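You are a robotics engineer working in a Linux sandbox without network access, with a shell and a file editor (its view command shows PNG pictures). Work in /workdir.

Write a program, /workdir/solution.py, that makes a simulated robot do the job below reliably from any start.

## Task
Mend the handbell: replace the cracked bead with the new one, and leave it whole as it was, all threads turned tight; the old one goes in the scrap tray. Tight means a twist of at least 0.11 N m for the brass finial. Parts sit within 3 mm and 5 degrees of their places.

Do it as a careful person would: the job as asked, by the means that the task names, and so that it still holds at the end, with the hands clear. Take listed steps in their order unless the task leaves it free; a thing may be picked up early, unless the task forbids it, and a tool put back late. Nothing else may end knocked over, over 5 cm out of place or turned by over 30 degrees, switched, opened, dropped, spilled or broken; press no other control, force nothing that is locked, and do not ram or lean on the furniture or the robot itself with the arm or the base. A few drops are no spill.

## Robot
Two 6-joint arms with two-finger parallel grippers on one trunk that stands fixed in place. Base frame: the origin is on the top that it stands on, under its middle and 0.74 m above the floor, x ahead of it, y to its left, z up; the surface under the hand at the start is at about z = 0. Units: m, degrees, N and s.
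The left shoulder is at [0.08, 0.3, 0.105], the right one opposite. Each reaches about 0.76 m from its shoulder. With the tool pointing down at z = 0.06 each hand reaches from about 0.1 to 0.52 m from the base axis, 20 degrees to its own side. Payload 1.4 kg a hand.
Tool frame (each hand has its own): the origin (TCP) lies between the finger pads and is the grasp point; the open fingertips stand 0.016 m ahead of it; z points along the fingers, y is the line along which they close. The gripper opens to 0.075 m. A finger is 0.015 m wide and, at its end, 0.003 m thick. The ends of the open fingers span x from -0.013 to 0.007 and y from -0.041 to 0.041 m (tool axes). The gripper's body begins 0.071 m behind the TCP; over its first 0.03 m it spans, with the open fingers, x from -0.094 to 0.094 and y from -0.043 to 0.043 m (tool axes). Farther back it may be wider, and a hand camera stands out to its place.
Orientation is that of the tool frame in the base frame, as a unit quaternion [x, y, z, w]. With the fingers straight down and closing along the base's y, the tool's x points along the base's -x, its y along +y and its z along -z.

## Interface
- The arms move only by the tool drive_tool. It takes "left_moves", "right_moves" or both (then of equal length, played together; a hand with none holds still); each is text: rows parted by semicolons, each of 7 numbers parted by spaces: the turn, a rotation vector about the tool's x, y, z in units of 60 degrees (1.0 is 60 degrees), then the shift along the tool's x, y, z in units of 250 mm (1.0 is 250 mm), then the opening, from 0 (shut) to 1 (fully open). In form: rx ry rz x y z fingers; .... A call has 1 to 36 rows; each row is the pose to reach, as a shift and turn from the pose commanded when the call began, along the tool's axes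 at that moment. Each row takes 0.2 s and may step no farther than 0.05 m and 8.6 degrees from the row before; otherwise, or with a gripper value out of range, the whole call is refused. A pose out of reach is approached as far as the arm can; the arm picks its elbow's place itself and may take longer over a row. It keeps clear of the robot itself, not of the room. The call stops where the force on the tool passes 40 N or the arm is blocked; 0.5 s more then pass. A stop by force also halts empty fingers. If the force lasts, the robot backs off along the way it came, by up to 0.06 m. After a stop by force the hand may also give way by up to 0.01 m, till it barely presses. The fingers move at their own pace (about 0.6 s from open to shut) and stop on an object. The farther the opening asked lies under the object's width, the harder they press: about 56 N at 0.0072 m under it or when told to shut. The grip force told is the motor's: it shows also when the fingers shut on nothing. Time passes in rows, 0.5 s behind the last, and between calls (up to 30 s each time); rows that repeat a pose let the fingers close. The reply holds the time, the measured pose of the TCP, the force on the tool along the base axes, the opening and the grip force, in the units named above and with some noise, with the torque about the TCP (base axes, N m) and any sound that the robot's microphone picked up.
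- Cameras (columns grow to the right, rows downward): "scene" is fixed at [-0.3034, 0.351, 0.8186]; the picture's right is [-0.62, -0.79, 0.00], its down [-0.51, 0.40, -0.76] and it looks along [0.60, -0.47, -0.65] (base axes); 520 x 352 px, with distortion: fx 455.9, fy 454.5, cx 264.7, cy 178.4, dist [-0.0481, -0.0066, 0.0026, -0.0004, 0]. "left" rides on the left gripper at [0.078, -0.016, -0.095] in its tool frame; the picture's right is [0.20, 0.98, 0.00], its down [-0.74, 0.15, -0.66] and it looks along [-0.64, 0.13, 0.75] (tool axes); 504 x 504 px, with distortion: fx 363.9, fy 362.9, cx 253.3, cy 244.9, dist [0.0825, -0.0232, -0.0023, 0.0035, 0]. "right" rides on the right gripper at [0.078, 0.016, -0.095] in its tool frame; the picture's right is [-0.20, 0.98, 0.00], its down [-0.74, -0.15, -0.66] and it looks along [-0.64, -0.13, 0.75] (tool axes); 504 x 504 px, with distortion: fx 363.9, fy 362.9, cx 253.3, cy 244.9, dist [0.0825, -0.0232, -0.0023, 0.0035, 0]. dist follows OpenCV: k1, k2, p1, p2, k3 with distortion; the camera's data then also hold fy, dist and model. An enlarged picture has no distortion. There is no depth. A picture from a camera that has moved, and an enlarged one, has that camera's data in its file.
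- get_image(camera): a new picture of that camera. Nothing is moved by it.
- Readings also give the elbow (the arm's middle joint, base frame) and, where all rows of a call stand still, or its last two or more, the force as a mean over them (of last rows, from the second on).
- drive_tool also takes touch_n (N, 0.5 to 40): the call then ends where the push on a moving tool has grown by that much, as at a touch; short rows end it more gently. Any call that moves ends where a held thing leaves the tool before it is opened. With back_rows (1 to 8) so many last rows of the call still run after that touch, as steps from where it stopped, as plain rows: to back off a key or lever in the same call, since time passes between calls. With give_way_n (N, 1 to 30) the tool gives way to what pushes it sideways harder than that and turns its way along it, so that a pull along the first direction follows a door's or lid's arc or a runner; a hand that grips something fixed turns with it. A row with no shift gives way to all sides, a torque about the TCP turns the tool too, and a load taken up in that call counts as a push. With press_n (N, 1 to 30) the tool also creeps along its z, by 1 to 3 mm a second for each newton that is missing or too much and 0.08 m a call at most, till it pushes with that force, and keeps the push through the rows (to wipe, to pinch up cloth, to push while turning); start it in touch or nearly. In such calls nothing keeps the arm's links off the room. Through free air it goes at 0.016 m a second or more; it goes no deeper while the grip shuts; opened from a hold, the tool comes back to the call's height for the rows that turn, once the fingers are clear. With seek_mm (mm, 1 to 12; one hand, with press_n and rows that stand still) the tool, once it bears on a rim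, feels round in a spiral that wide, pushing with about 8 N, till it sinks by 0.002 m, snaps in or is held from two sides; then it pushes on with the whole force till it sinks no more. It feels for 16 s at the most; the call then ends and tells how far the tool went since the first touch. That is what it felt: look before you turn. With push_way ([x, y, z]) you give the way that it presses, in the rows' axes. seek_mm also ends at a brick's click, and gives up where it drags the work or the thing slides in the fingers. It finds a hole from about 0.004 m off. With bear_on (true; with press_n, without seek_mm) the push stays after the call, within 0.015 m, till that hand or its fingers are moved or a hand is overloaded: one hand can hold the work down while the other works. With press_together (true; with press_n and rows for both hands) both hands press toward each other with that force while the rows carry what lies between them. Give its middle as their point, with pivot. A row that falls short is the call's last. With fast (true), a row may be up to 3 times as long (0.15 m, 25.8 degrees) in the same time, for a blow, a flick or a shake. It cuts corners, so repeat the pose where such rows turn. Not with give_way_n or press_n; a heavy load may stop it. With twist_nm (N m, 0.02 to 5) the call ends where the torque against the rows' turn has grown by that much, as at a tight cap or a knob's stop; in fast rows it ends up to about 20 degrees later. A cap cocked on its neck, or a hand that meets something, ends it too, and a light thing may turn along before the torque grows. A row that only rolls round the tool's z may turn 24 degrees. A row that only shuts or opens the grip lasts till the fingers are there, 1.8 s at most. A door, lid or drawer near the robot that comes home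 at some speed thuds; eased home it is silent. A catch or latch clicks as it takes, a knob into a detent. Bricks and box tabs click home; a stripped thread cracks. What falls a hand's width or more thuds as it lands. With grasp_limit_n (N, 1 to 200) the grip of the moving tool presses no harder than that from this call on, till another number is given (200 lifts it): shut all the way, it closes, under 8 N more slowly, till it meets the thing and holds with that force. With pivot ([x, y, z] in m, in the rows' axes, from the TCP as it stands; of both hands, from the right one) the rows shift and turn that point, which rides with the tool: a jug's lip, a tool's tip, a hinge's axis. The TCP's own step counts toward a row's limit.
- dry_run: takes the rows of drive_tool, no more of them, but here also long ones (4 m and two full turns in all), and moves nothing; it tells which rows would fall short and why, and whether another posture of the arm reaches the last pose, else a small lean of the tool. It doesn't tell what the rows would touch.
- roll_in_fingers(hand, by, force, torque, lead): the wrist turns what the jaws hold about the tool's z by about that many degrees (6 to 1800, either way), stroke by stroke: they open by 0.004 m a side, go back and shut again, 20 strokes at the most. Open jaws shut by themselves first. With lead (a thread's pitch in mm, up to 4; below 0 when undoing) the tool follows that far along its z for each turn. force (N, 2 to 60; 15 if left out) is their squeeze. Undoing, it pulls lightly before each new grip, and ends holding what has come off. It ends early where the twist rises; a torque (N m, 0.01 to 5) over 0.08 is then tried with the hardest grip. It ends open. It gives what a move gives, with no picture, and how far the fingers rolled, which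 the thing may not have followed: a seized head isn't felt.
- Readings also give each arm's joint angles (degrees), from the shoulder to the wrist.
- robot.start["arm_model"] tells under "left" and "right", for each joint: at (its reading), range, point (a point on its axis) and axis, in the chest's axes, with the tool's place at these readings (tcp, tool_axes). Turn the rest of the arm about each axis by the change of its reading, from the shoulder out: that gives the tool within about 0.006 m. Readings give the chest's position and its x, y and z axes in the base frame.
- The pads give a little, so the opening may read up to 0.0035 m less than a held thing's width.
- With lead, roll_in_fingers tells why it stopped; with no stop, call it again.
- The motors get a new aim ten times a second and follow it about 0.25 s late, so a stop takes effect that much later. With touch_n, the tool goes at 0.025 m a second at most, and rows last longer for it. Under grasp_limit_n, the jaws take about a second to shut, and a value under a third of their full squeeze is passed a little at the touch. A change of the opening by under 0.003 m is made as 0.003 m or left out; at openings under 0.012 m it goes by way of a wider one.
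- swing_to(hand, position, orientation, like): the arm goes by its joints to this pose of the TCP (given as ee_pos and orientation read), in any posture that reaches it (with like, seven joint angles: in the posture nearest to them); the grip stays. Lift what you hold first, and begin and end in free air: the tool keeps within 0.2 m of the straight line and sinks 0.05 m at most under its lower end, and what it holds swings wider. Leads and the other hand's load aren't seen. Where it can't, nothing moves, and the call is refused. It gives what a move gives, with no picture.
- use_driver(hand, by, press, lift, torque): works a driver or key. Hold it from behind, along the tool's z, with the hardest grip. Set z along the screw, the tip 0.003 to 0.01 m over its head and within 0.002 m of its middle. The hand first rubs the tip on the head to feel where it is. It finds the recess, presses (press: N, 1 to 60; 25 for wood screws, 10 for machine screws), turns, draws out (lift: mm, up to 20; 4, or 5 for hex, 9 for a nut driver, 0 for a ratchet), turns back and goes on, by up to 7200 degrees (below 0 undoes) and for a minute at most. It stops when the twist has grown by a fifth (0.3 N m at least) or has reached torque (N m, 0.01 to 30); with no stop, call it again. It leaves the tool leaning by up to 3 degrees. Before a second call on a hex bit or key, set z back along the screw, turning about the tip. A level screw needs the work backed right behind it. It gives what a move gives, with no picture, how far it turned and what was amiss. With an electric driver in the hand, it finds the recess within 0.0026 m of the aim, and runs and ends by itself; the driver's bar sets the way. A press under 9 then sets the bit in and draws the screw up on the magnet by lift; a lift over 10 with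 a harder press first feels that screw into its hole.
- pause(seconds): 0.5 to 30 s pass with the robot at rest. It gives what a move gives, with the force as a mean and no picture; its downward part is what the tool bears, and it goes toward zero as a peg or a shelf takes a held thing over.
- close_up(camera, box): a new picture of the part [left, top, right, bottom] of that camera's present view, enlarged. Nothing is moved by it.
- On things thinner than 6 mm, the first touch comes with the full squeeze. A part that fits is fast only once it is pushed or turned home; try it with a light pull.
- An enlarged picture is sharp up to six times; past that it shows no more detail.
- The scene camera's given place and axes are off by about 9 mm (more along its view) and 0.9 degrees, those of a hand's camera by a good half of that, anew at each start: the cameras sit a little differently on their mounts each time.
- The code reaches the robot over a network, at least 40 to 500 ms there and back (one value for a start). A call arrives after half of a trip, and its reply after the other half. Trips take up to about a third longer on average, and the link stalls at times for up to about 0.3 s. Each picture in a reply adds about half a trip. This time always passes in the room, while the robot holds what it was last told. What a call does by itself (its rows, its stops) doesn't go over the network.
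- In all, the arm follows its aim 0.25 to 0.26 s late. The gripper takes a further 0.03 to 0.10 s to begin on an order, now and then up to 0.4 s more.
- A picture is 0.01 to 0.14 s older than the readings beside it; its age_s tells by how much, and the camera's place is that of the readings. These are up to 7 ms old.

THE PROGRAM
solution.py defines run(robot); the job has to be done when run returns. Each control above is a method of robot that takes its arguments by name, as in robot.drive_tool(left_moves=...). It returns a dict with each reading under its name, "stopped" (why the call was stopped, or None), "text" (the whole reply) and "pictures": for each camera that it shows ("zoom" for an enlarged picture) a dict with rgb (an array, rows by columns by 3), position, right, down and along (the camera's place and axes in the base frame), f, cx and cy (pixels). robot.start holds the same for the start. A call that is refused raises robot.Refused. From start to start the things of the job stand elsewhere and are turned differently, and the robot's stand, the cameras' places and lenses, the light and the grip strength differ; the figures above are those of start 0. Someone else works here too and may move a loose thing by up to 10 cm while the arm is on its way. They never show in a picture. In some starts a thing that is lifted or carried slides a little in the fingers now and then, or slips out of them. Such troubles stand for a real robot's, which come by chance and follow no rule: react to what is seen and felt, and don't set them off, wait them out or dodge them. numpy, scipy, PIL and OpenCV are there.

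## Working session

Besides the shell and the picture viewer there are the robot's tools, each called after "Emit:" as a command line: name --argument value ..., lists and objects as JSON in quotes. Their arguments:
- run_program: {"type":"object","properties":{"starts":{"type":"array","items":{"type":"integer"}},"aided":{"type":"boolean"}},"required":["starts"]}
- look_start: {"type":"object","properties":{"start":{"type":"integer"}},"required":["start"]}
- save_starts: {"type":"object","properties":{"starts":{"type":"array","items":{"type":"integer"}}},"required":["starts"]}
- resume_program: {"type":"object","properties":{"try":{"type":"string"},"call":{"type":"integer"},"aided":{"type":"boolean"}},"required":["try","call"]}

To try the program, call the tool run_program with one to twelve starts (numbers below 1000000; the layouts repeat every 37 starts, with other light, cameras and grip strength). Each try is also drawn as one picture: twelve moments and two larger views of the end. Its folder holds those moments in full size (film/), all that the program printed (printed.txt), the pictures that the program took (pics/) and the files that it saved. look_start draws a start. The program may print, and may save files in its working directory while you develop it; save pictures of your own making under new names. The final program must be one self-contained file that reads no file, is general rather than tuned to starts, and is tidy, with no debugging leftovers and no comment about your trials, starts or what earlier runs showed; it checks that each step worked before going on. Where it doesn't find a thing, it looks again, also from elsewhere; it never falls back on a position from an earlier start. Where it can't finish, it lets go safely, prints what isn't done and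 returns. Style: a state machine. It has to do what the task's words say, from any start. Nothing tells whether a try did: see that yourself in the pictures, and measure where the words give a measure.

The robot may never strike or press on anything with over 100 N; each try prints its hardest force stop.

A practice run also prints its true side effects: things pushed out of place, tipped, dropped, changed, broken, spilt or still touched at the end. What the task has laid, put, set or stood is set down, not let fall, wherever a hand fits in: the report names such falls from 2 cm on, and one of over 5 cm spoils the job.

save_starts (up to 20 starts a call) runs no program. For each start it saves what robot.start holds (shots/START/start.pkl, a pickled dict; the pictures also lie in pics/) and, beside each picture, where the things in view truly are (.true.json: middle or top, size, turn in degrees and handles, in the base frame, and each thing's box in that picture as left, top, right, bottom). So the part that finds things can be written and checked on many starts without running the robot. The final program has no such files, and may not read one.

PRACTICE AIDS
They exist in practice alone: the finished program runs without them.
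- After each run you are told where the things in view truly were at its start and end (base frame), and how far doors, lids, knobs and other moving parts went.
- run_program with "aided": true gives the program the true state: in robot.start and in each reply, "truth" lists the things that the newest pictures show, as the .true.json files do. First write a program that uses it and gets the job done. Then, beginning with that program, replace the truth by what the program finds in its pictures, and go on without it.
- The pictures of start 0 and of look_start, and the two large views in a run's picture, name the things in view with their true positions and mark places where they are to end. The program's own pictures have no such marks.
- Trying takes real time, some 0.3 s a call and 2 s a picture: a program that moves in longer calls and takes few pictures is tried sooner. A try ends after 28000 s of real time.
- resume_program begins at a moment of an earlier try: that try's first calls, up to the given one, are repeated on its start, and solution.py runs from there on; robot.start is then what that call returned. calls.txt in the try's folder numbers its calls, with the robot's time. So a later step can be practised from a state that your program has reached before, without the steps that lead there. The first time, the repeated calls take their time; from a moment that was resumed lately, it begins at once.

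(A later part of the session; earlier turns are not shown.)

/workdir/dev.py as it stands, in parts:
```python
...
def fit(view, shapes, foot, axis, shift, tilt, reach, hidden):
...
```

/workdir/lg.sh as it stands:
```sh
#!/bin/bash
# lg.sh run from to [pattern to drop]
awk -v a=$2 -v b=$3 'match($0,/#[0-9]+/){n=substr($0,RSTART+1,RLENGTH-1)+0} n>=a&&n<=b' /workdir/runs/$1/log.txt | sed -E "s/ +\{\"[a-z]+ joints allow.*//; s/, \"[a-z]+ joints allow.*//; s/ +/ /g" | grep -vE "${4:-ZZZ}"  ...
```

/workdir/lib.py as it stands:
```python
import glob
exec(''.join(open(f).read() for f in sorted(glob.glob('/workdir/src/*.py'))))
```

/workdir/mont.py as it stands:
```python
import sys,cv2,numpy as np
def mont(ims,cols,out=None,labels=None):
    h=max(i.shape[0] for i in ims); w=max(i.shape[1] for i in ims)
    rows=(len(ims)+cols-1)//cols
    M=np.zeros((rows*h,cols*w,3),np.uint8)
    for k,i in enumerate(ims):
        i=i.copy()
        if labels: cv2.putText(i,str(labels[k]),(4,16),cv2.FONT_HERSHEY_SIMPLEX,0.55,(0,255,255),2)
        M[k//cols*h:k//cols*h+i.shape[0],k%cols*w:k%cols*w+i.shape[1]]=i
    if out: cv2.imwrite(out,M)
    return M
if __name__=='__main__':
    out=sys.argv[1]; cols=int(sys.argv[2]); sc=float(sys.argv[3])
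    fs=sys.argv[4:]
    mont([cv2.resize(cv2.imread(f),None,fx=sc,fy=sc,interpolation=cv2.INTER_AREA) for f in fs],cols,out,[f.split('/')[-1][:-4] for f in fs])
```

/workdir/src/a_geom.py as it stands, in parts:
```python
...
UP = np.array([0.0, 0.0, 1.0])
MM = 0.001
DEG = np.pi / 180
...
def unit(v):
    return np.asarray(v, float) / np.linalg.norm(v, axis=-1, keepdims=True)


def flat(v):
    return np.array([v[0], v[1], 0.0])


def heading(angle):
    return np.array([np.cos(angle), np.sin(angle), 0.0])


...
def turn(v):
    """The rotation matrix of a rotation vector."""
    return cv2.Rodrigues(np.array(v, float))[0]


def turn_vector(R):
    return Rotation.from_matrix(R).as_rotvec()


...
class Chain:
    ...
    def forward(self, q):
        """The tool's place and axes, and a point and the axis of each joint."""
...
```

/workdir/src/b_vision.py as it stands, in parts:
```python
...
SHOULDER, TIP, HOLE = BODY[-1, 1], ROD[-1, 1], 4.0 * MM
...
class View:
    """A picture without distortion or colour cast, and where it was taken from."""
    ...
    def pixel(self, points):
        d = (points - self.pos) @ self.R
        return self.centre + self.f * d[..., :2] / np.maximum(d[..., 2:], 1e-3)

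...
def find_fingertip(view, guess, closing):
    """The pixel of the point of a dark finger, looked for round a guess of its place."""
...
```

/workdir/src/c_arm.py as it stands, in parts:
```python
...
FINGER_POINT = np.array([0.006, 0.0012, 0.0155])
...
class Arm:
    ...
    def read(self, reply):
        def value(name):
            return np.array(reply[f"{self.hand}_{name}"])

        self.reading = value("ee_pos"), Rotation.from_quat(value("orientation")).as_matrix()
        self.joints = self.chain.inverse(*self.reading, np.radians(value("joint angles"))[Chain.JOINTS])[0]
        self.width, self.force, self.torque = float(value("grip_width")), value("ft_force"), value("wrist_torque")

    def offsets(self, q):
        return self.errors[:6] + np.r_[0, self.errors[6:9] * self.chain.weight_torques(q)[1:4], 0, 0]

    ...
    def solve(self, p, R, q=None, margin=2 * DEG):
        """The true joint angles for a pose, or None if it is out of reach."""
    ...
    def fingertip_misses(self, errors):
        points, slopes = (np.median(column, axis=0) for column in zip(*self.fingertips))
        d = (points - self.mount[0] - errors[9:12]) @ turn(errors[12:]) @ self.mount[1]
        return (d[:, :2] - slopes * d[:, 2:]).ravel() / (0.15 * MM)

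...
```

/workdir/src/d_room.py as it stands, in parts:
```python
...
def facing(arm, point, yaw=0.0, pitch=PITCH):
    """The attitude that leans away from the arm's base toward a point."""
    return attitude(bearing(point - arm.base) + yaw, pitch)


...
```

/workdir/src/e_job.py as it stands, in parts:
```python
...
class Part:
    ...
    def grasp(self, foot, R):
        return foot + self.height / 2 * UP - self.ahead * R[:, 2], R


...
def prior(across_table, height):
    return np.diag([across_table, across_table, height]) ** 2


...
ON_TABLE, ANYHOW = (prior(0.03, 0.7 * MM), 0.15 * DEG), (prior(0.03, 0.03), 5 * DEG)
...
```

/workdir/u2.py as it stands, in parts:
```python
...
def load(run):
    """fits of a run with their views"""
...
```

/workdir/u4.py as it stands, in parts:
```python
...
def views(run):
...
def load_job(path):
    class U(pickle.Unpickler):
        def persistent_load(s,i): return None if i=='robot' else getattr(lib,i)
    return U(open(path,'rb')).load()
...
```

```bash
cd /workdir && cat u4.py | head -40; cat > u8.py <<'EOF'
from u4 import *
import pickle
j=load_job('runs/029_start3/ck_0450_inspect.pkl'); arm=j.arm
for r in (0.2,0.28,0.35):
  foot=arm.base+r*heading(0.5)+0.146*UP
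  for pitch in (5,10,15,20):
    for yaw in (0,25,80):
        p,R=j.finial.grasp(foot,facing(arm,foot,yaw*DEG,pitch*DEG))
        q=arm.solve(p,R)
        if q is None: print(r,pitch,yaw,None); continue
        _,_,pts,ax=arm.chain.forward(q)
        c=foot+0.012*UP
        print(r,pitch,yaw,np.round(np.cross(ax,c-pts)@UP*1000),np.round(q/DEG),np.round((pts[3]-c)*1000))
EOF
python u8.py
```

```text
import lib, pickle, sys, types, os
from lib import *
from u2 import load
def views(run):
    F=pickle.load(open(f'{run}/fits.pkl','rb'))
    if F and 'mask' not in F[0]:
        F=load(run)
        for f in F: f['hidden']=finger_mask(f['view'],types.SimpleNamespace(pose=f['pose'],width=f['w']))
        return F
    for f in F:
        im=cv2.imread(f"{run}/raw_{f['n']:04d}.png")[...,::-1]/0.85-1
        v=View(dict(rgb=im,f=f['f'],cx=f['centre'][0],cy=f['centre'][1],position=f['pos'],right=f['R'][:,0],down=f['R'][:,1],along=f['R'][:,2]),np.ones(3))
        v.joints=f['joints']; f['view']=v; f['hidden']=cv2.imdecode(f['mask'],0)
    return F
def load_job(path):
    class U(pickle.Unpickler):
        def persistent_load(s,i): return None if i=='robot' else getattr(lib,i)
    return U(open(path,'rb')).load()
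def kind(o,c):
    h=round((o[-1,1]-o[0,1])*1000)
    return {62:'BODY',92:'ROD',10:'FLUTED',25:'BARREL',15:'FACETED'}.get(h) or ('BALL' if c=='purple' else 'KNOB')
if __name__=='__main__':
  PR={k:getattr(lib,k).copy() for k in 'BODY ROD BALL FLUTED BARREL FACETED KNOB'.split()}
  sets=[]
  for runs,ck in [(['026_start3','024_start3'],'024_start3/ck_0300_fetch.pkl'),(['027_start1','024_start1'],'024_start1/ck_0257_fetch.pkl')]:
    arm=load_job('runs/'+ck).arm; V=[]
    for r in runs:
        for f in views('runs/'+r):
            if not f['ok']: continue
            if r[:3]=='024':
                if f['state']=='calibrate': f['stand']='first'
                elif f['state']=='take_off' and len(f['shapes'])>1: f['stand']='s%d'%len(f['shapes'])
                else: continue
            f['kinds']=[(kind(o,c),0.0 if kind(o,c)=='ROD' else o[0,1],c) for o,c in f['shapes']]
            f['cam']=(f['R'].T@(f['foot']-f['pos']),f['R'].T@f['axis']); V.append(f)
    sets.append((arm,V,{}))
  idx={}
  for k,o in PR.items():
    for i in range(1,len(o)-1):
        m=len(o)-1-i if k in('BALL','FLUTED','BARREL','FACETED') else i
0.2 5 0 [   0. -180. -226.   22.   -0.   -0.] [ 29. -10. 104.  81.  90.  -0.] [ 20.  11. 250.]
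0.2 5 25 [   0. -180. -228.   21.   11.   -0.] [ 32. -10. 104.  82.  88. -22.] [ 12.  20. 250.]
0.2 5 80 [   0. -178. -241.    7.   27.   -0.] [ 37. -14. 107.  85.  85. -72.] [-11.  26. 250.]
0.2 10 0 [   0. -180. -247.    0.   -0.   -0.] [ 29. -15. 107.  77.  90.  -0.] [  0.   0. 251.]
0.2 10 25 [   0. -180. -247.    0.    5.   -0.] [ 30. -15. 107.  78.  86. -23.] [ -2.   5. 251.]
0.2 10 80 [   0. -180. -247.   -0.   13.   -0.] [ 32. -15. 107.  85.  80. -76.] [ -7.  11. 252.]
0.2 15 0 [   0. -180. -268.  -21.   -0.   -0.] [ 29. -19. 111.  74.  90.  -0.] [-19. -10. 250.]
0.2 15 25 [   0. -180. -266.  -20.   -1.   -0.] [ 28. -19. 110.  75.  84. -25.] [-17. -10. 251.]
0.2 15 80 [   0. -180. -251.   -4.   -2.   -0.] [ 28. -16. 108.  85.  75. -80.] [ -2.  -4. 253.]
0.2 20 0 [   0. -180. -288.  -43.   -0.   -0.] [ 29. -24. 114.  70.  90.  -0.] [-38. -21. 247.]
0.2 20 25 [   0. -180. -284.  -39.   -8.   -0.] [ 26. -23. 114.  72.  81. -26.] [-31. -25. 248.]
0.2 20 80 [   0. -179. -251.   -4.  -18.   -0.] [ 24. -16. 108.  86.  70. -85.] [  4. -18. 252.]
0.28 5 0 [   0. -260. -227.   22.   -0.   -0.] [29.  7. 87. 81. 90. -0.] [ 20.  11. 250.]
0.28 5 25 [   0. -260. -228.   21.   11.   -0.] [ 31.   7.  88.  81.  88. -23.] [ 12.  20. 250.]
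0.28 5 80 [   0. -259. -243.    6.   28.   -0.] [ 34.   3.  91.  84.  85. -74.] [-11.  26. 250.]
0.28 10 0 [   0. -260. -249.    0.   -0.   -0.] [29.  2. 92. 75. 90. -0.] [  0.   0. 251.]
0.28 10 25 [   0. -260. -249.    0.    5.   -0.] [ 30.   2.  92.  76.  86. -24.] [ -2.   5. 251.]
0.28 10 80 [   0. -260. -249.   -0.   13.   -0.] [ 31.   2.  92.  83.  80. -77.] [ -7.  11. 252.]
0.28 15 0 [   0. -260. -271.  -21.   -0.   -0.] [29. -2. 97. 70. 90. -0.] [-19. -10. 250.]
0.28 15 25 [   0. -260. -269.  -20.   -1.   -0.] [ 28.  -2.  97.  72.  84. -24.] [-17. -10. 251.]
0.28 15 80 [   0. -260. -253.   -4.   -2.   -0.] [ 28.   2.  93.  83.  75. -80.] [ -2.  -4. 253.]
0.28 20 0 [   0. -260. -293.  -43.   -0.   -0.] [ 29.  -7. 102.  65.  90.  -0.] [-38. -21. 247.]
0.28 20 25 [   0. -260. -288.  -39.   -8.   -0.] [ 27.  -6. 101.  67.  81. -25.] [-31. -25. 248.]
0.28 20 80 [   0. -259. -254.   -5.  -18.   -0.] [ 25.   1.  93.  83.  70. -83.] [  3. -18. 252.]
0.35 5 0 [   0. -330. -222.   22.   -0.   -0.] [29. 24. 65. 85. 90. -0.] [ 20.  11. 250.]
0.35 5 25 [   0. -330. -224.   20.   11.   -0.] [ 30.  24.  66.  86.  88. -23.] [ 12.  20. 250.]
0.35 5 80 [   0. -329. -241.    6.   28.   -0.] [ 33.  20.  72.  87.  85. -75.] [-11.  26. 250.]
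0.35 10 0 [   0. -330. -246.    0.   -0.   -0.] [29. 19. 73. 79. 90. -0.] [  0.   0. 251.]
0.35 10 25 [   0. -330. -246.    0.    5.   -0.] [ 30.  19.  73.  79.  86. -24.] [ -2.   5. 251.]
0.35 10 80 [   0. -330. -246.   -0.   13.   -0.] [ 31.  18.  73.  87.  80. -78.] [ -7.  11. 252.]
0.35 15 0 [   0. -330. -269.  -22.   -0.   -0.] [29. 13. 80. 72. 90. -0.] [-19. -10. 250.]
0.35 15 25 [   0. -330. -267.  -20.   -1.   -0.] [ 28.  14.  79.  73.  84. -24.] [-17. -10. 251.]
0.35 15 80 [   0. -330. -250.   -4.   -2.   -0.] [ 28.  18.  74.  86.  75. -80.] [ -2.  -4. 253.]
0.35 20 0 [   0. -330. -292.  -43.   -0.   -0.] [29.  8. 87. 65. 90. -0.] [-38. -21. 247.]
0.35 20 25 [   0. -330. -288.  -39.   -8.   -0.] [ 27.   9.  85.  67.  81. -25.] [-31. -25. 248.]
0.35 20 80 [   0. -330. -252.   -6.  -18.   -0.] [ 26.  17.  75.  86.  70. -82.] [  3. -18. 252.]
```

```bash
cd /workdir && cat lib.py | head -20; cat > u9.py <<'EOF'
from u4 import *
import glob
np.set_printoptions(precision=1,suppress=True,linewidth=200)
NAMES={'purple':'new bead','gold':'brass finial','green':'green barrel bead','orange':'orange faceted bead'}
rows=[]
for run in sys.argv[1:]:
    V=views('runs/'+run); base=np.array([0.06,-0.3,0])
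    for a,b in zip(V,V[1:]):
        if a['state']=='thread' and len(a['shapes'])==1 and len(b['shapes'])>1 and b['n']==a['n']+1:
            o,c=a['shapes'][0]; h=o[-1,1]
            bell=np.array(b['truth']['brass bell']['centre']); rad=unit(flat(bell)-base); tan=np.cross(UP,rad)
            def rt(v): return np.array([v@rad,v@tan,v[2]])*1000
            tips=[]
            for pr in [ON_TABLE,(prior(0.03,2*MM),0.5*DEG),ANYHOW]:
                s=fit(b['view'],b['shapes'],b['args'][0],UP,*pr,4*MM,b['hidden'])
                tips.append(rt(s.foot+TIP*s.axis-(bell+0.077*UP)))
            line=[l for l in open(f'runs/{run}/log.txt').read().split(f"#{a['n']} fit")[1].split('\n') if 'held' in l][0]
            err=np.array([float(x) for x in line.split('err[')[1].split(']')[0].split()])*MM
            true=a['foot']+h/2*a['axis']-err
            hs=[]
            for pr in [(prior(0.1*MM,0.1*MM),0.5*DEG),a['args'][2:4],ANYHOW]:
                s=fit(a['view'],a['shapes'],*a['args'][:2],*pr,4*MM,a['hidden'])
                hs.append(rt(s.foot+h/2*s.axis-true))
            print(run,a['n'],c.ljust(6),'tips',*tips,'held',*hs)
            rows.append((tips,hs))
for i in range(3):
    for k in range(3):
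        d=np.array([r[1][k]-r[0][i] for r in rows]); print(i,k,d.mean(0),d.std(0),np.abs(d).max(0))
EOF
python u9.py 029_start3 029_start11 029_start36 028_start36 026_start3 027_start1
```

```text
import glob
exec(''.join(open(f).read() for f in sorted(glob.glob('/workdir/src/*.py'))))
029_start3 260 purple tips [-5.6  1.9  0.3] [-6.6  2.1  1.6] [-9.   2.6  4. ] held [-6.3  4.   0.7] [-6.5  3.3  0.7] [ 0.9  3.6 -4.7]
029_start3 287 silver tips [-6.4  1.8  0.1] [-6.8  1.8  0.6] [-7.8  2.   2.3] held [-6.3  3.4 -1. ] [-6.4  2.4  0.2] [-7.3  2.5  0.9]
029_start3 311 green  tips [-6.   2.   0.1] [-6.3  2.1  0.5] [-7.9  2.3  2.5] held [-5.7  3.5 -1.3] [-5.9  2.5 -0.5] [  5.9   0.5 -10.3]
029_start3 335 orange tips [-6.1  0.9  0.1] [-6.2  1.   0.3] [-5.9  0.9 -0. ] held [-6.1  2.9 -0.5] [-6.3  2.   0.2] [ 2.   0.4 -7. ]
029_start3 361 silver tips [-5.5  0.3  0.3] [-5.9  0.3  0.7] [-6.   0.3  0.8] held [-6.8  3.2  0.2] [-7.   2.3  0.8] [-7.5  2.2  1.2]
029_start3 385 gold   tips [-6.7  1.7  0. ] [-6.8  1.5  0.5] [-7.   1.4  0.8] held [-6.   4.7 -1.1] [-6.   3.4 -0. ] [-6.3  3.3  0.2]
029_start11 290 purple tips [3.7 1.1 0.2] [2.8 1.2 1.1] [1.7 1.3 2. ] held [0.8 2.6 0.3] [1.4 2.2 1.6] [ 9.6  2.4 -3.4]
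029_start11 315 silver tips [3.3 0.4 0.2] [3.  0.5 0.5] [2.8 0.5 0.7] held [ 5.8  1.6 -0.3] [ 5.5  1.3 -0.7] [2.5 1.6 1.1]
029_start36 327 purple tips [-3.5  4.4  0.4] [-4.8  4.5  1.7] [-6.1  4.7  2.9] held [-3.   1.4 -0.3] [-3.1  2.9  0.1] [ 4.1  0.4 -4.8]
029_start36 352 silver tips [-3.4  4.9  0.2] [-4.1  5.   1. ] [-5.   5.2  2. ] held [-0.8  1.6 -0.7] [-0.8  3.1 -0.8] [-2.9  3.6  0.6]
029_start36 359 silver tips [-3.7  5.   0.2] [-4.3  5.   0.8] [-4.8  5.1  1.4] held [-0.5  1.9 -1.4] [-0.7  3.1 -1.7] [-3.8  3.8  0.5]
029_start36 380 green  tips [-3.4  6.1  0.1] [-3.8  6.1  0.6] [-4.7  6.3  1.5] held [-4.2  2.  -0.8] [-3.9  4.  -0.2] [ 7.7  2.7 -9.5]
029_start36 387 green  tips [-3.3  6.2  0.2] [-3.6  6.2  0.5] [-4.2  6.3  1.9] held [-2.9  2.1 -0.3] [-3.   3.7 -0.6] [ 13.3   1.4 -13.6]
029_start36 392 green  tips [-3.7  5.7  0.2] [-4.   5.7  0.5] [-4.5  5.8  0.9] held [-3.2  2.4 -0.2] [-3.1  4.3 -0.2] [ 13.1   2.2 -13.1]
029_start36 399 green  tips [-3.6  5.   0.3] [-3.9  5.1  0.8] [-4.5  5.1  1.8] held [-3.3  1.8 -0.5] [-3.2  3.6 -0.1] [ 10.2   2.  -10.7]
029_start36 404 green  tips [-3.6  4.6  0.2] [-3.8  4.6  0.5] [-4.4  4.7  1. ] held [-2.7  1.6 -1.1] [-2.6  3.1 -0.7] [ 11.6   0.3 -11.7]
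029_start36 434 green  tips [-3.3  5.5  0.1] [-3.5  5.5  0.4] [-4.   5.6  0.9] held [-4.3  2.4  1.2] [-4.1  4.2  0.8] [ 10.9   1.5 -11.2]
029_start36 460 orange tips [-3.8  5.5  0.1] [-4.   5.4  0.4] [-3.1  5.2 -0.3] held [-0.8  2.4 -0.7] [-1.   3.6 -0.8] [ 5.2  2.2 -6. ]
029_start36 465 orange tips [-3.9  6.4  0.2] [-4.2  6.3  0.5] [-4.9  6.3  1.2] held [-1.4  3.9 -1.7] [-1.5  4.9 -1.5] [ 4.7  3.6 -6.7]
029_start36 490 silver tips [-2.9  5.7  0.3] [-3.2  5.9  0.6] [-3.4  5.9  0.8] held [-2.6  2.  -0.5] [-2.6  3.4 -0.4] [-4.1  3.8  0.7]
029_start36 495 silver tips [-3.3  6.7  0.3] [-3.4  6.8  0.4] [-3.4  6.8  0.5] held [-1.9  1.9 -0.3] [-1.9  3.7 -0.8] [-3.8  4.1  0.5]
029_start36 519 gold   tips [-2.9  7.   0.1] [-3.   7.2  0.1] [-3.2  7.3  0.5] held [-3.2  1.5  0.5] [-3.2  3.4  0.5] [-4.   3.7  1. ]
0 0 [ 0.6 -1.6 -0.6] [1.5 2.8 0.7] [3.1 5.5 1.9]
0 1 [ 0.5 -0.8 -0.4] [1.4 1.6 0.8] [3.  3.6 1.9]
0 2 [ 6.4 -1.7 -5. ] [6.5 2.2 5.3] [16.8  4.8 13.7]
1 0 [ 1.  -1.6 -1.1] [1.5 2.8 0.7] [3.7 5.7 2.3]
1 1 [ 0.9 -0.9 -0.9] [1.4 1.7 0.8] [3.6 3.8 2.5]
1 2 [ 6.8 -1.7 -5.5] [6.5 2.2 5.2] [17.1  4.8 14. ]
2 0 [ 1.5 -1.7 -1.8] [1.5 2.8 1.1] [4.2 5.7 3.8]
2 1 [ 1.5 -1.  -1.6] [1.4 1.6 1.1] [4.1 3.8 3.3]
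2 2 [ 7.3 -1.8 -6.2] [6.6 2.2 5.5] [17.6  4.9 15.4]
```

```bash
cd /workdir && python mont.py v/a.png 3 1 runs/029_start36/fit_0387.jpg runs/029_start36/fit_0388.jpg runs/029_start36/fit_0520.jpg && W=200 ./lg.sh 029_start36 376 410 dry; grep errors runs/029_start36/log.txt runs/029_start3/log.txt runs/029_start11/log.txt
```

```text
 #376 fit greenx1 d[-0.9 1. 0. ] axis[0.3 0.4] n106 share 1.00
 held green bead [ 4. -0.1 18.7] [-20. 0.5 -53.7] err[-6.9 -0.2 -0. ] tilt 0 yaw -166.0
== #376 thread t=534 held=green bead stack=2
 #379 drive r 11 p[285.9 -90.9 193. ] w20.0 F[-2.4 -3.4 -2.6] Tz-0.08
 #380 fit greenx1 d[-1.1 1.7 0.6] axis[-0.1 -0. ] n107 share 0.99
 held green bead [ 3.5 -0.1 18.2] [-19.9 0.6 -53.7] err[-5.6 0.4 -0.2] tilt 0 yaw -153.0
 #381 fit silverx4 d[-1.8 1.2 0.1] axis[ 0. -0.] n166 share 0.99
 bell [282.3 -93.6 0.1] err[-6.7 2.4 0.1] tilt 0 yaw -154.0 finial z 0.012 yaw -175.0
 #382 drive r 4 p[282.9 -88.7 180.9] w20.0 F[4.2 1.9 2.4] Tz0.06
 #383 drive r 2 p[284.5 -89.1 181.4] w20.0 F[-4.2 -2.5 -4. ] Tz0.02
 #384 drive r 2 p[283.9 -88.1 180.3] w20.0 F[-2.6 -3. -2.4] Tz0.11
 #385 drive r 5 p[283.5 -89.3 175.5] w20.0 F[-2.6 -2.3 14.2] Tz0.05
 #386 drive r 4 p[284.7 -88.3 189. ] w20.0 F[-3.4 -2.5 -4.4] Tz0.01
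 #387 fit greenx1 d[-1.1 1.1 -0.3] axis[-0.4 0.4] n106 share 1.00
 held green bead [ 3.7 -0.2 18.5] [-20.2 1. -53.6] err[-4.7 0.8 -0.6] tilt 1 yaw -153.0
 #388 fit silverx4 d[-0. 0.2 0.2] axis[ 0.1 -0.1] n171 share 0.97
 bell [282.2 -93.4 0.2] err[-6.8 2.6 0.2] tilt 0 yaw -154.0 finial z 0.012 yaw -175.0
 #389 drive r 3 p[285.8 -87. 181.2] w20.0 F[3.2 3.2 3.3] Tz0.00
 #390 drive r 5 p[284.6 -88.2 174.5] w20.0 F[ 0. 0. 12.4] Tz0.00
 #391 drive r 4 p[285.3 -87.1 190.4] w20.0 F[-3.9 -3.7 -5.1] Tz0.00
 #392 fit greenx1 d[-1.2 1.4 0. ] axis[-0. 0.2] n108 share 0.99
 held green bead [ 3.6 -0.2 18.5] [-20.2 1.1 -53.6] err[-5.2 1.1 -0.2] tilt 0 yaw -153.0
 #393 fit silverx4 d[-0. 0.4 0.2] axis[ 0.1 -0.1] n172 share 1.00
 bell [282.2 -93.1 0.2] err[-6.8 1.9 0.2] tilt 0 yaw -154.0 finial z 0.012 yaw -175.0
 #394 drive r 3 p[280.7 -90.5 180.9] w20.0 F[4.6 2.8 2.1] Tz-0.01
 #395 drive r 2 p[282.1 -90.5 180.9] w20.0 F[-1.1 0.2 -2.6] Tz-0.02
 #396 drive r 2 p[282. -90.2 180.8] w20.0 F[-2.8 -2.6 -2.3] Tz0.00
 #397 drive r 5 p[282.2 -88.8 175.4] w20.0 F[-0.1 -0.9 14.4] Tz0.00
 #398 drive r 4 p[282.6 -89.9 189.2] w20.0 F[-2.6 -2.9 -4.4] Tz-0.02
 #399 fit greenx1 d[-1.1 1.4 0.4] axis[-0.2 -0.1] n108 share 1.00
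 held green bead [ 3.4 -0.3 18.2] [-20.3 1.3 -53.6] err[-4.8 0.5 -0.1] tilt 1 yaw -153.0
 #400 fit silverx4 d[ 0.5 -0.4 0.3] axis[ 0.1 -0.1] n180 share 0.99
 bell [282.7 -93.5 0.3] err[-6.3 1.5 0.3] tilt 0 yaw -154.0 finial z 0.012 yaw -175.0
 #401 drive r 3 p[287.9 -86. 182.1] w20.0 F[0.3 0. 1. ] Tz0.00
 #402 drive r 6 p[288. -85.3 174.7] w20.0 F[-2.4 -2.1 12.4] Tz-0.09
 #403 drive r 4 p[288.3 -85.9 188.3] w20.0 F[-3.7 -3.3 -3. ] Tz-0.04
 #404 fit greenx1 d[-0.9 1.3 0.4] axis[-0.3 -0.2] n83 share 0.79
 held green bead [ 3.1 -0.3 18. ] [-20.2 1.2 -53.6] err[-4. 0.6 -0.7] tilt 5 yaw -153.0
 #405 fit silverx4 d[ 0.5 -0.4 0.2] axis[ 0. -0.] n161 share 1.00
 bell [283.2 -93.9 0.2] err[-5.8 1.1 0.2] tilt 0 yaw -154.0 finial z 0.012 yaw -175.0
 #406 drive r 4 p[281.9 -92.3 180.8] w20.0 F[-2.7 -0.1 -2.7] Tz-0.06
 #407 drive r 5 p[281.2 -92.6 175.5] w20.0 F[-0.7 -0.2 15.2] Tz-0.07
 #408 drive r 4 p[280.2 -91.8 188.6] w20.0 F[-3.2 -3.3 -4.3] Tz-0.04
!! trouble the green bead does not go on the rod
== #408 recover t=569 held=green bead stack=2
 #409 drive r 3 p[280.6 -91.9 198.7] w20.0 F[-2.9 -3.9 -4.7] Tz0.04
 #410 drive r 2 p[280.5 -92. 198.5] w20.0 F[-1.1 -0.9 0.3] Tz-0.03
== #410 thread t=571 held=green bead stack=2
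runs/029_start36/log.txt:   errors [ 0.   0.7 -1.6  1.7  0.7 -0.6 -0.   0.3  0.5] [-7.5 -0.   7.5] [0.3 0.4 0.2] 9 3 [ 279.2 -103.5    0. ] err[-5.8  0.5  0. ] tilt 0 yaw -155.0 finial z 0.158 yaw -155.0
runs/029_start3/log.txt:   errors [-0.1 -0.5 -1.1  2.2  0.6  2.3  0.1  0.2  0.2] [-5.7  3.2  4. ] [0.9 0.3 0.2] 9 7 [331.6 -98.5   0. ] err[-5.4 -1.5  0. ] tilt 0 yaw -151.0 finial z 0.158 yaw -151.0
runs/029_start11/log.txt:   errors [ 0.1  0.8 -1.8  0.9  0.4  0.7 -0.   0.2  0.4] [10.8 -4.4 -5.3] [-0.6  0.3 -0.7] 9 4 [310.4 -98.6   0. ] err[1.4 3.4 0. ] tilt 0 yaw -76.0 finial z 0.158 yaw -76.0
```

View /workdir/v/a.png

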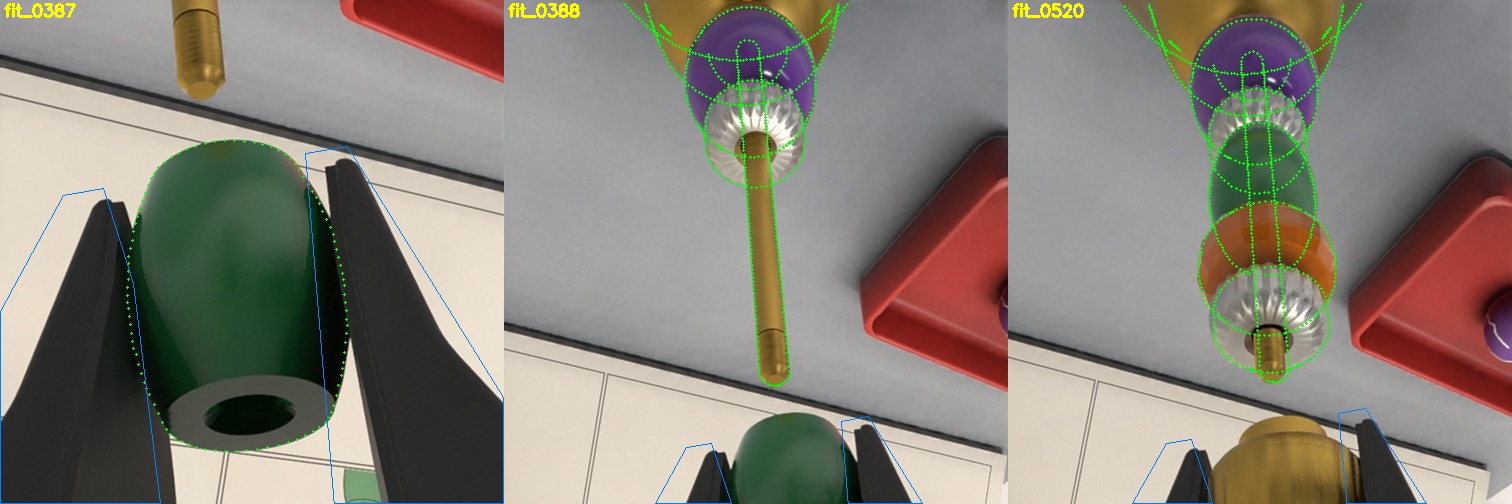

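```bash
cd /workdir && cat > u10.py <<'EOF'
from u4 import *
np.set_printoptions(precision=1,suppress=True,linewidth=200)
for run in sys.argv[1:]:
    V=views('runs/'+run); out=[]
    for a in V:
        if a['ok'] and len(a['shapes'])==1 and abs(a['args'][3]-1.5*DEG)<1e-6:
            h=a['shapes'][0][0][-1,1]; p,R=a['pose']
            s=fit(a['view'],a['shapes'],*a['args'][:2],np.diag([1,1,1.5])**2*MM**2+np.outer(R[:,1],R[:,1])*(3*MM)**2,1.5*DEG,4*MM,a['hidden'])
            m=R.T@(s.foot+h/2*s.axis-p)
            out.append(f"{a['state'][:3]} {a['shapes'][0][1][:3]} {m[1]*1000:.1f}")
    print(run,out)
    import glob
    j=load_job(sorted(glob.glob(f'runs/{run}/ck_*'))[-1]); arm=j.arm
    for pts,sl in arm.fingertips: print('  ',np.round(sl.ravel(),4).tolist(), np.array(pts).ravel()*1000)
    print('  miss',arm.fingertip_misses(arm.errors)*0.15)
EOF
python u10.py 029_start3 029_start11 029_start36 029_start1
```

```text
029_start3 ['par gol -1.8', 'par sil -1.4', 'par ora -1.9', 'par gre -1.5', 'par sil -1.7', 'scr pur -1.2', 'fet pur -0.6', 'thr pur -0.8', 'fet sil -1.9', 'thr sil -1.1', 'fet gre -1.6', 'thr gre -1.0', 'fet ora -1.5', 'thr ora -1.0', 'fet sil -1.3', 'thr sil -1.1', 'fet gol -1.5', 'thr gol -1.4']
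   [-0.3198, -0.104, 0.2935, -0.2079] [  6.  -38.7  15.5   6.   38.7  15.5]
   [-0.3179, -0.1025, 0.2934, -0.2081] [  6.  -38.7  15.5   6.   38.7  15.5]
   [-0.318, -0.1025, 0.2935, -0.2082] [  6.  -38.7  15.5   6.   38.7  15.5]
   [-0.3187, -0.1023, 0.2934, -0.2082] [  6.  -38.7  15.5   6.   38.7  15.5]
   [-0.319, -0.1016, 0.2936, -0.2083] [  6.  -38.7  15.5   6.   38.7  15.5]
   [-0.3182, -0.1017, 0.2934, -0.2076] [  6.  -38.7  15.5   6.   38.7  15.5]
   [-0.3184, -0.102, 0.2936, -0.2077] [  6.  -38.7  15.5   6.   38.7  15.5]
  miss [-0.1 -0.   0.1 -0.1]
029_start11 ['par gol -1.1', 'par sil -0.4', 'par ora -1.5', 'par gre -1.9', 'par sil -1.6', 'scr pur -1.3', 'fet pur 0.1', 'thr pur -0.4', 'fet sil -1.5', 'thr sil -0.2']
   [-0.2549, -0.0319, 0.2837, -0.1203] [  6.  -38.7  15.5   6.   38.7  15.5]
   [-0.2533, -0.0319, 0.2847, -0.1198] [  6.  -38.7  15.5   6.   38.7  15.5]
   [-0.2534, -0.0318, 0.2844, -0.1202] [  6.  -38.7  15.5   6.   38.7  15.5]
   [-0.2538, -0.0355, 0.2845, -0.12] [  6.  -38.7  15.5   6.   38.7  15.5]
  miss [-0.1 -0.  -0.1  0.1]
029_start36 ['par gol 2.4', 'par sil 2.5', 'par ora 2.8', 'par gre 1.2', 'par sil 2.9', 'scr pur 2.3', 'fet pur 0.6', 'par pur 3.0', 'fet pur 2.1', 'thr pur 1.7', 'fet sil 2.5', 'thr sil 1.7', 'thr sil 1.5', 'fet gre 1.4', 'thr gre 2.1', 'thr gre 1.7', 'thr gre 2.0', 'thr gre 1.9', 'thr gre 1.8', 'par gre 1.0', 'fet gre 1.2', 'thr gre 1.9', 'fet ora 2.7', 'thr ora 1.5', 'thr ora 1.3', 'fet sil 1.9', 'thr sil 1.7', 'thr sil 2.1', 'fet gol 2.5', 'thr gol 2.1']
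   [-0.3002, -0.0717, 0.3118, -0.1769] [  6.  -38.8  15.5   6.   38.8  15.5]
   [-0.2992, -0.0719, 0.3279, -0.1803] [  6.  -38.8  15.5   6.   38.8  15.5]
   [-0.2986, -0.0725, 0.3286, -0.18] [  6.  -38.8  15.5   6.   38.8  15.5]
  miss [ 0.1  0.  -0.   0. ]
029_start1 []
   [-0.307, -0.0503, 0.3017, -0.1478] [  6.  -38.7  15.5   6.   38.7  15.5]
   [-0.3061, -0.0501, 0.302, -0.1482] [  6.  -38.7  15.5   6.   38.7  15.5]
   [-0.3063, -0.0498, 0.3021, -0.1484] [  6.  -38.7  15.5   6.   38.7  15.5]
   [-0.3068, -0.0498, 0.3023, -0.1484] [  6.  -38.7  15.5   6.   38.7  15.5]
   [-0.3067, -0.0516, 0.3035, -0.1492] [  6.  -38.7  15.5   6.   38.7  15.5]
  miss [ 0.  -0.  -0.1  0.1]
```

```bash
cd /workdir && W=120 ./lg.sh 029_start36 366 376 dry; ls runs/029_start36/pics | head -30 | tr '\n' ' '; python mont.py v/a.png 3 1 runs/029_start36/fit_0372.jpg runs/029_start36/fit_0376.jpg runs/029_start36/fit_0370.jpg
```

```text
 #366 fit silverx1 d[-1.4 1.4 -0.9] axis[-0. 0.] n101 share 0.80
== #366 fetch t=522 held=None stack=2
 #369 drive r 10 p[ 257.7 -186.9 59.8] w33.7 F[-1.2 -0.5 1.3] Tz-0.02
 #370 fit greenx1 d[ 0.1 -0.8 0.3] axis[0. 0.] n174 share 1.00
 part green bead [ 255.1 -192.7 0.3] err[-7.9 0.3 -0.2] tilt 0 yaw -167.0
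 #371 drive r 6 p[ 258. -187.9 23.5] w33.7 F[-0.2 0.9 2.7] Tz-0.07
 #372 fit greenx1 d[0.5 0.8 0.1] axis[0. 0.] n167 share 0.98
 part green bead [ 255.6 -192. 0.1] err[-7.4 1. -0.4] tilt 0 yaw -167.0
 #373 drive r 2 p[ 259.5 -187.2 22.3] w33.7 F[-4.9 -0.6 -1.4] Tz-0.10
 #374 drive r 3 {'grasp_limit_n': 25} p[ 259.6 -187.1 22.5] w20.0 F[0.2 1.5 0.9] Tz-0.06
 #375 drive r 4 p[ 260.3 -187. 57.2] w20.0 F[ 0.8 0.4 -3.4] Tz-0.08
 #376 fit greenx1 d[-0.9 1. 0. ] axis[0.3 0.4] n106 share 1.00
 held green bead [ 4. -0.1 18.7] [-20. 0.5 -53.7] err[-6.9 -0.2 -0. ] tilt 0 yaw -166.0
== #376 thread t=534 held=green bead stack=2
000_left.json 000_left.png 000_right.json 000_right.png 000_scene.json 000_scene.png 011_scene.json 011_scene.png 014_right.json 014_right.png 015_zoom.json 015_zoom.png 020_zoom.json 020_zoom.png 021_zoom.json 021_zoom.png 026_zoom.json 026_zoom.png 027_zoom.json 027_zoom.png 032_zoom.json 032_zoom.png 033_zoom.json 033_zoom.png 037_zoom.json 037_zoom.png 038_zoom.json 038_zoom.png 043_zoom.json 043_zoom.png 
```

View /workdir/v/a.png

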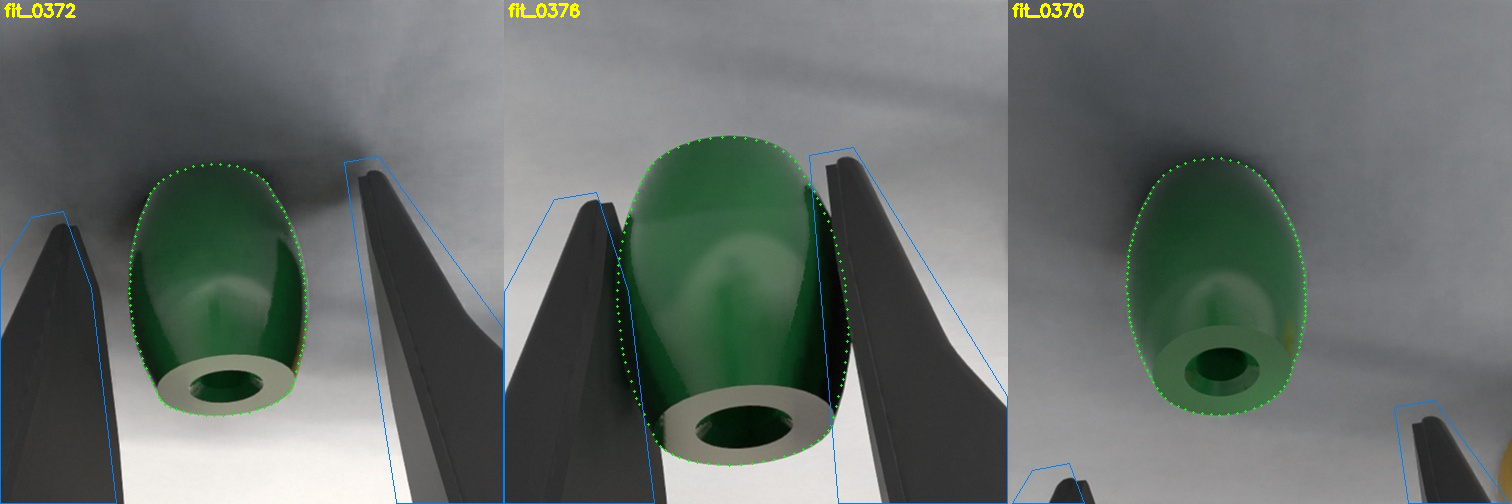

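```bash
cd /workdir && cat > u11.py <<'EOF'
from u4 import *
import glob,json
ims=[]
for run,n in (('029_start36',21),('029_start36',27),('029_start3',None),('029_start11',None)):
    j=load_job(sorted(glob.glob(f'runs/{run}/ck_*'))[-1]); arm=j.arm
    fs=sorted(glob.glob(f'runs/{run}/pics/*_zoom.json'))
    f=fs[2] if n is None else f'runs/{run}/pics/{n:03d}_zoom.json'
    d=json.load(open(f)); d['rgb']=cv2.imread(f[:-4]+'png')[...,::-1]
    v=View(d,arm.cast); print(f,{k:d[k] for k in d if k!='rgb'})
    v.pos=arm.mount[0]+arm.errors[9:12]; v.R=turn(arm.errors[12:])@arm.mount[1]
    im=np.ascontiguousarray(d['rgb'][...,::-1])
    for s in (-1,1):
        pt=FINGER_POINT*[1,s,1]+[0,s*0.0375,0]
        cv2.circle(im,tuple(np.round(v.pixel(pt)).astype(int).tolist()),3,(0,0,255),1)
        u=find_fingertip(v,pt,np.array([0,1.,0]))
        if u is not None: cv2.circle(im,tuple(np.round(u).astype(int).tolist()),1,(0,255,0),-1)
    ims.append(im)
cv2.imwrite('v/a.png',np.vstack([np.hstack(ims[:2]),np.hstack(ims[2:])]))
EOF
python u11.py
```

```text
runs/029_start36/pics/021_zoom.json {'position': [0.1425, -0.2004, 0.2861], 'right': [-0.5057, 0.8588, 0.0828], 'down': [0.4845, 0.2032, 0.8508], 'along': [0.7139, 0.4704, -0.5189], 'f': 708.9, 'cx': 228.9, 'cy': 345.8, 'age_s': 0.135}
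runs/029_start36/pics/027_zoom.json {'position': [0.2534, -0.2544, 0.2809], 'right': [-0.9691, 0.244, 0.0354], 'down': [0.1559, 0.4952, 0.8547], 'along': [0.191, 0.8338, -0.518], 'f': 729.8, 'cx': 296.3, 'cy': 346.8, 'age_s': 0.109}
runs/029_start3/pics/021_zoom.json {'position': [0.1994, -0.1747, 0.2778], 'right': [-0.4452, 0.8932, 0.0626], 'down': [0.4945, 0.187, 0.8489], 'along': [0.7466, 0.4088, -0.525], 'f': 678.1, 'cx': 240.8, 'cy': 372.1, 'age_s': 0.033}
runs/029_start11/pics/021_zoom.json {'position': [0.1746, -0.1855, 0.2765], 'right': [-0.4636, 0.8842, 0.0569], 'down': [0.5039, 0.2104, 0.8377], 'along': [0.7288, 0.4171, -0.5432], 'f': 764.8, 'cx': 224.7, 'cy': 314.7, 'age_s': 0.036}
```

View /workdir/v/a.png

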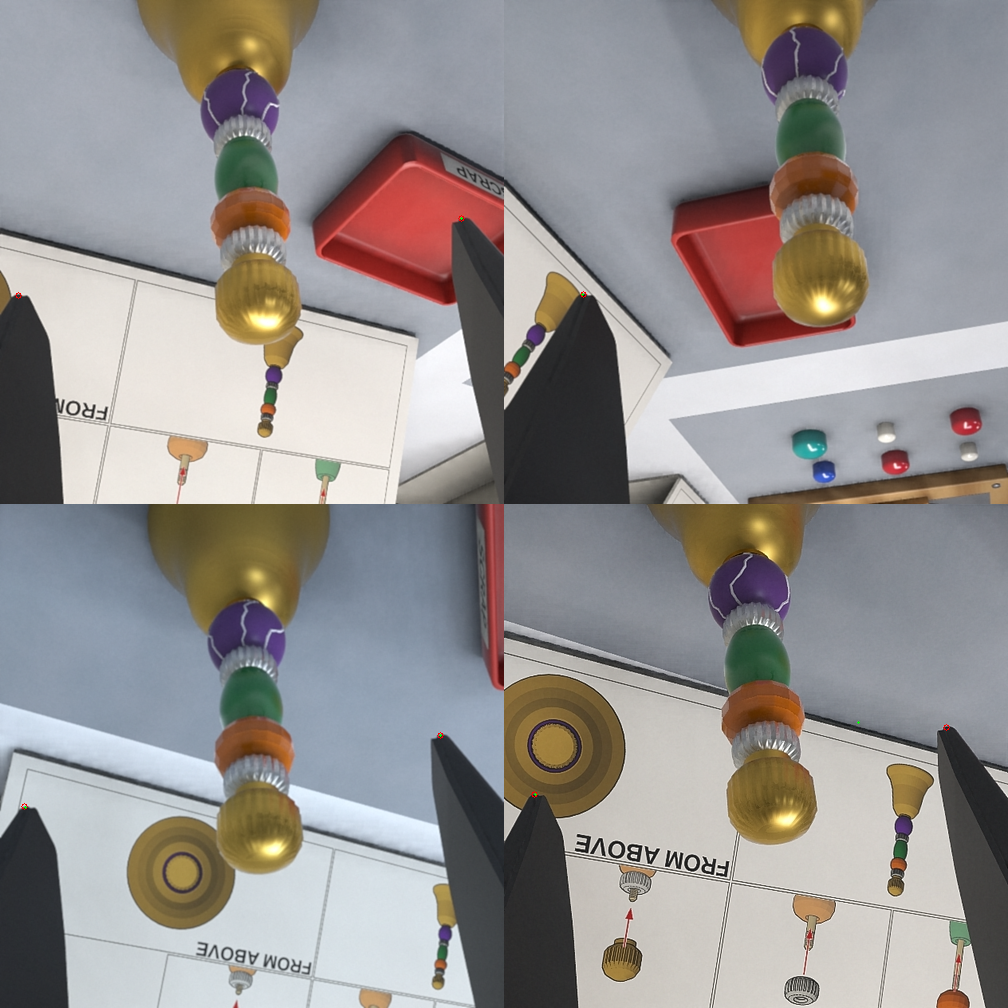

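```bash
cd /workdir && cat > u12.py <<'EOF'
from u4 import *
import glob,json
np.set_printoptions(precision=2,suppress=True,linewidth=200)
for run in ('029_start36','029_start3','029_start11'):
    j=load_job(sorted(glob.glob(f'runs/{run}/ck_*'))[-1]); arm=j.arm
    F=pickle.load(open(f'runs/{run}/fits.pkl','rb')); D=[]
    for f in F[20:]:
        p,R=arm.chain.forward(f['joints']+arm.offsets(f['joints']))[:2]
        D.append(np.r_[R.T@(f['pose'][0]-p)*1000,turn_vector(R.T@f['pose'][1])/DEG])
    D=np.array(D); print(run,np.median(D,0),D.std(0),'mount',arm.mount[0]*1000,arm.mount[1][:,2])
EOF
python u12.py; python - <<'EOF'
import pickle,numpy as np
from scipy.spatial.transform import Rotation as Ro
np.set_printoptions(precision=4,suppress=True)
for s in (3,11,36,0,1,2):
    d=pickle.load(open(f'/workdir/shots/{s}/start.pkl','rb')); c=d['pictures']['right']
    R=Ro.from_quat(d['right_orientation']).as_matrix()
    print(s,R.T@(np.array(c['position'])-d['right_ee_pos']),R.T@c['along'],c['f'],c['fy'],c['cx'],c['cy'],c['dist'])
EOF
```

```text
029_start36 [-0.65 -1.94  0.67  0.11 -0.02  0.1 ] [0.9  1.09 0.43 0.06 0.07 0.08] mount [ 79.77  15.01 -93.82] [-0.64 -0.14  0.75]
029_start3 [-1.61  1.02 -0.22 -0.09 -0.1   0.02] [0.94 0.66 0.34 0.06 0.07 0.1 ] mount [ 75.96  15.45 -93.66] [-0.64 -0.13  0.75]
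029_start11 [ 1.21  0.55 -0.25  0.06  0.02  0.03] [1.23 0.64 0.39 0.06 0.08 0.08] mount [ 78.17  18.68 -93.48] [-0.64 -0.13  0.75]
3 [ 0.076   0.0155 -0.0937] [-0.6446 -0.1326  0.7531] 363.9 362.9 253.3 244.9 [ 0.0825 -0.0232 -0.0023  0.0035  0.    ]
11 [ 0.0782  0.0187 -0.0935] [-0.6426 -0.1332  0.7545] 363.9 362.9 253.3 244.9 [ 0.0825 -0.0232 -0.0023  0.0035  0.    ]
36 [ 0.0798  0.015  -0.0938] [-0.6427 -0.1353  0.7542] 363.9 362.9 253.3 244.9 [ 0.0825 -0.0232 -0.0023  0.0035  0.    ]
0 [ 0.0796  0.015  -0.0941] [-0.6415 -0.1364  0.755 ] 363.9 362.9 253.3 244.9 [ 0.0825 -0.0232 -0.0023  0.0035  0.    ]
1 [ 0.0787  0.0178 -0.0939] [-0.6415 -0.1318  0.7557] 363.9 362.9 253.3 244.9 [ 0.0825 -0.0232 -0.0023  0.0035  0.    ]
2 [ 0.0779  0.0141 -0.0939] [-0.6424 -0.1318  0.7549] 363.9 362.9 253.3 244.9 [ 0.0825 -0.0232 -0.0023  0.0035  0.    ]
```

```bash
cd /workdir && cat > u12.py <<'EOF'
from u4 import *
import glob,json
np.set_printoptions(precision=2,suppress=True,linewidth=200)
for run in ('029_start36','029_start3','029_start11'):
    j=load_job(sorted(glob.glob(f'runs/{run}/ck_*'))[-1]); arm=j.arm
    F=pickle.load(open(f'runs/{run}/fits.pkl','rb')); A=[];B=[]
    for f in F[20:]:
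        p,R=arm.chain.forward(f['joints']+arm.offsets(f['joints']))[:2]
        A.append(np.c_[np.eye(3),R]); B.append((f['pose'][0]-p)*1000)
    x=np.linalg.lstsq(np.vstack(A),np.concatenate(B),rcond=None)[0]
    res=np.array([b-a@x for a,b in zip(A,B)]); print(run,x,res.std(0),np.abs(res).max(0))
EOF
python u12.py; grep -n -m3 -A6 "close_up\|get_image" runs/029_start3/calls.txt | head -20; grep -n "get_image" e*.py | head -3
```

```text
029_start36 [ 2.16  1.5   1.16  1.99 -1.41  0.96] [0.24 0.24 0.19] [0.72 0.66 0.82]
029_start3 [-1.83  0.52 -1.26 -2.77 -0.52 -1.14] [0.26 0.2  0.2 ] [0.9  0.48 0.91]
029_start11 [ 0.26 -2.35  0.21  0.03  2.43  0.38] [0.24 0.22 0.19] [0.9  0.72 0.5 ]
9:9 11.6 s get_image
10-10 12.1 s dry_run
11-11 15.3 s drive_tool
12:12 15.4 s get_image
13:13 15.7 s close_up
14-14 16.0 s dry_run
15-15 16.2 s dry_run
16-16 17.7 s drive_tool
17-17 17.8 s close_up
18-18 18.1 s close_up
19-19 18.4 s dry_run
e1.py:17:    g.call('get_image',camera='right')
e1.py:19:    g.call('get_image',camera='right')
e1.py:22:    g.call('get_image',camera='right')
```

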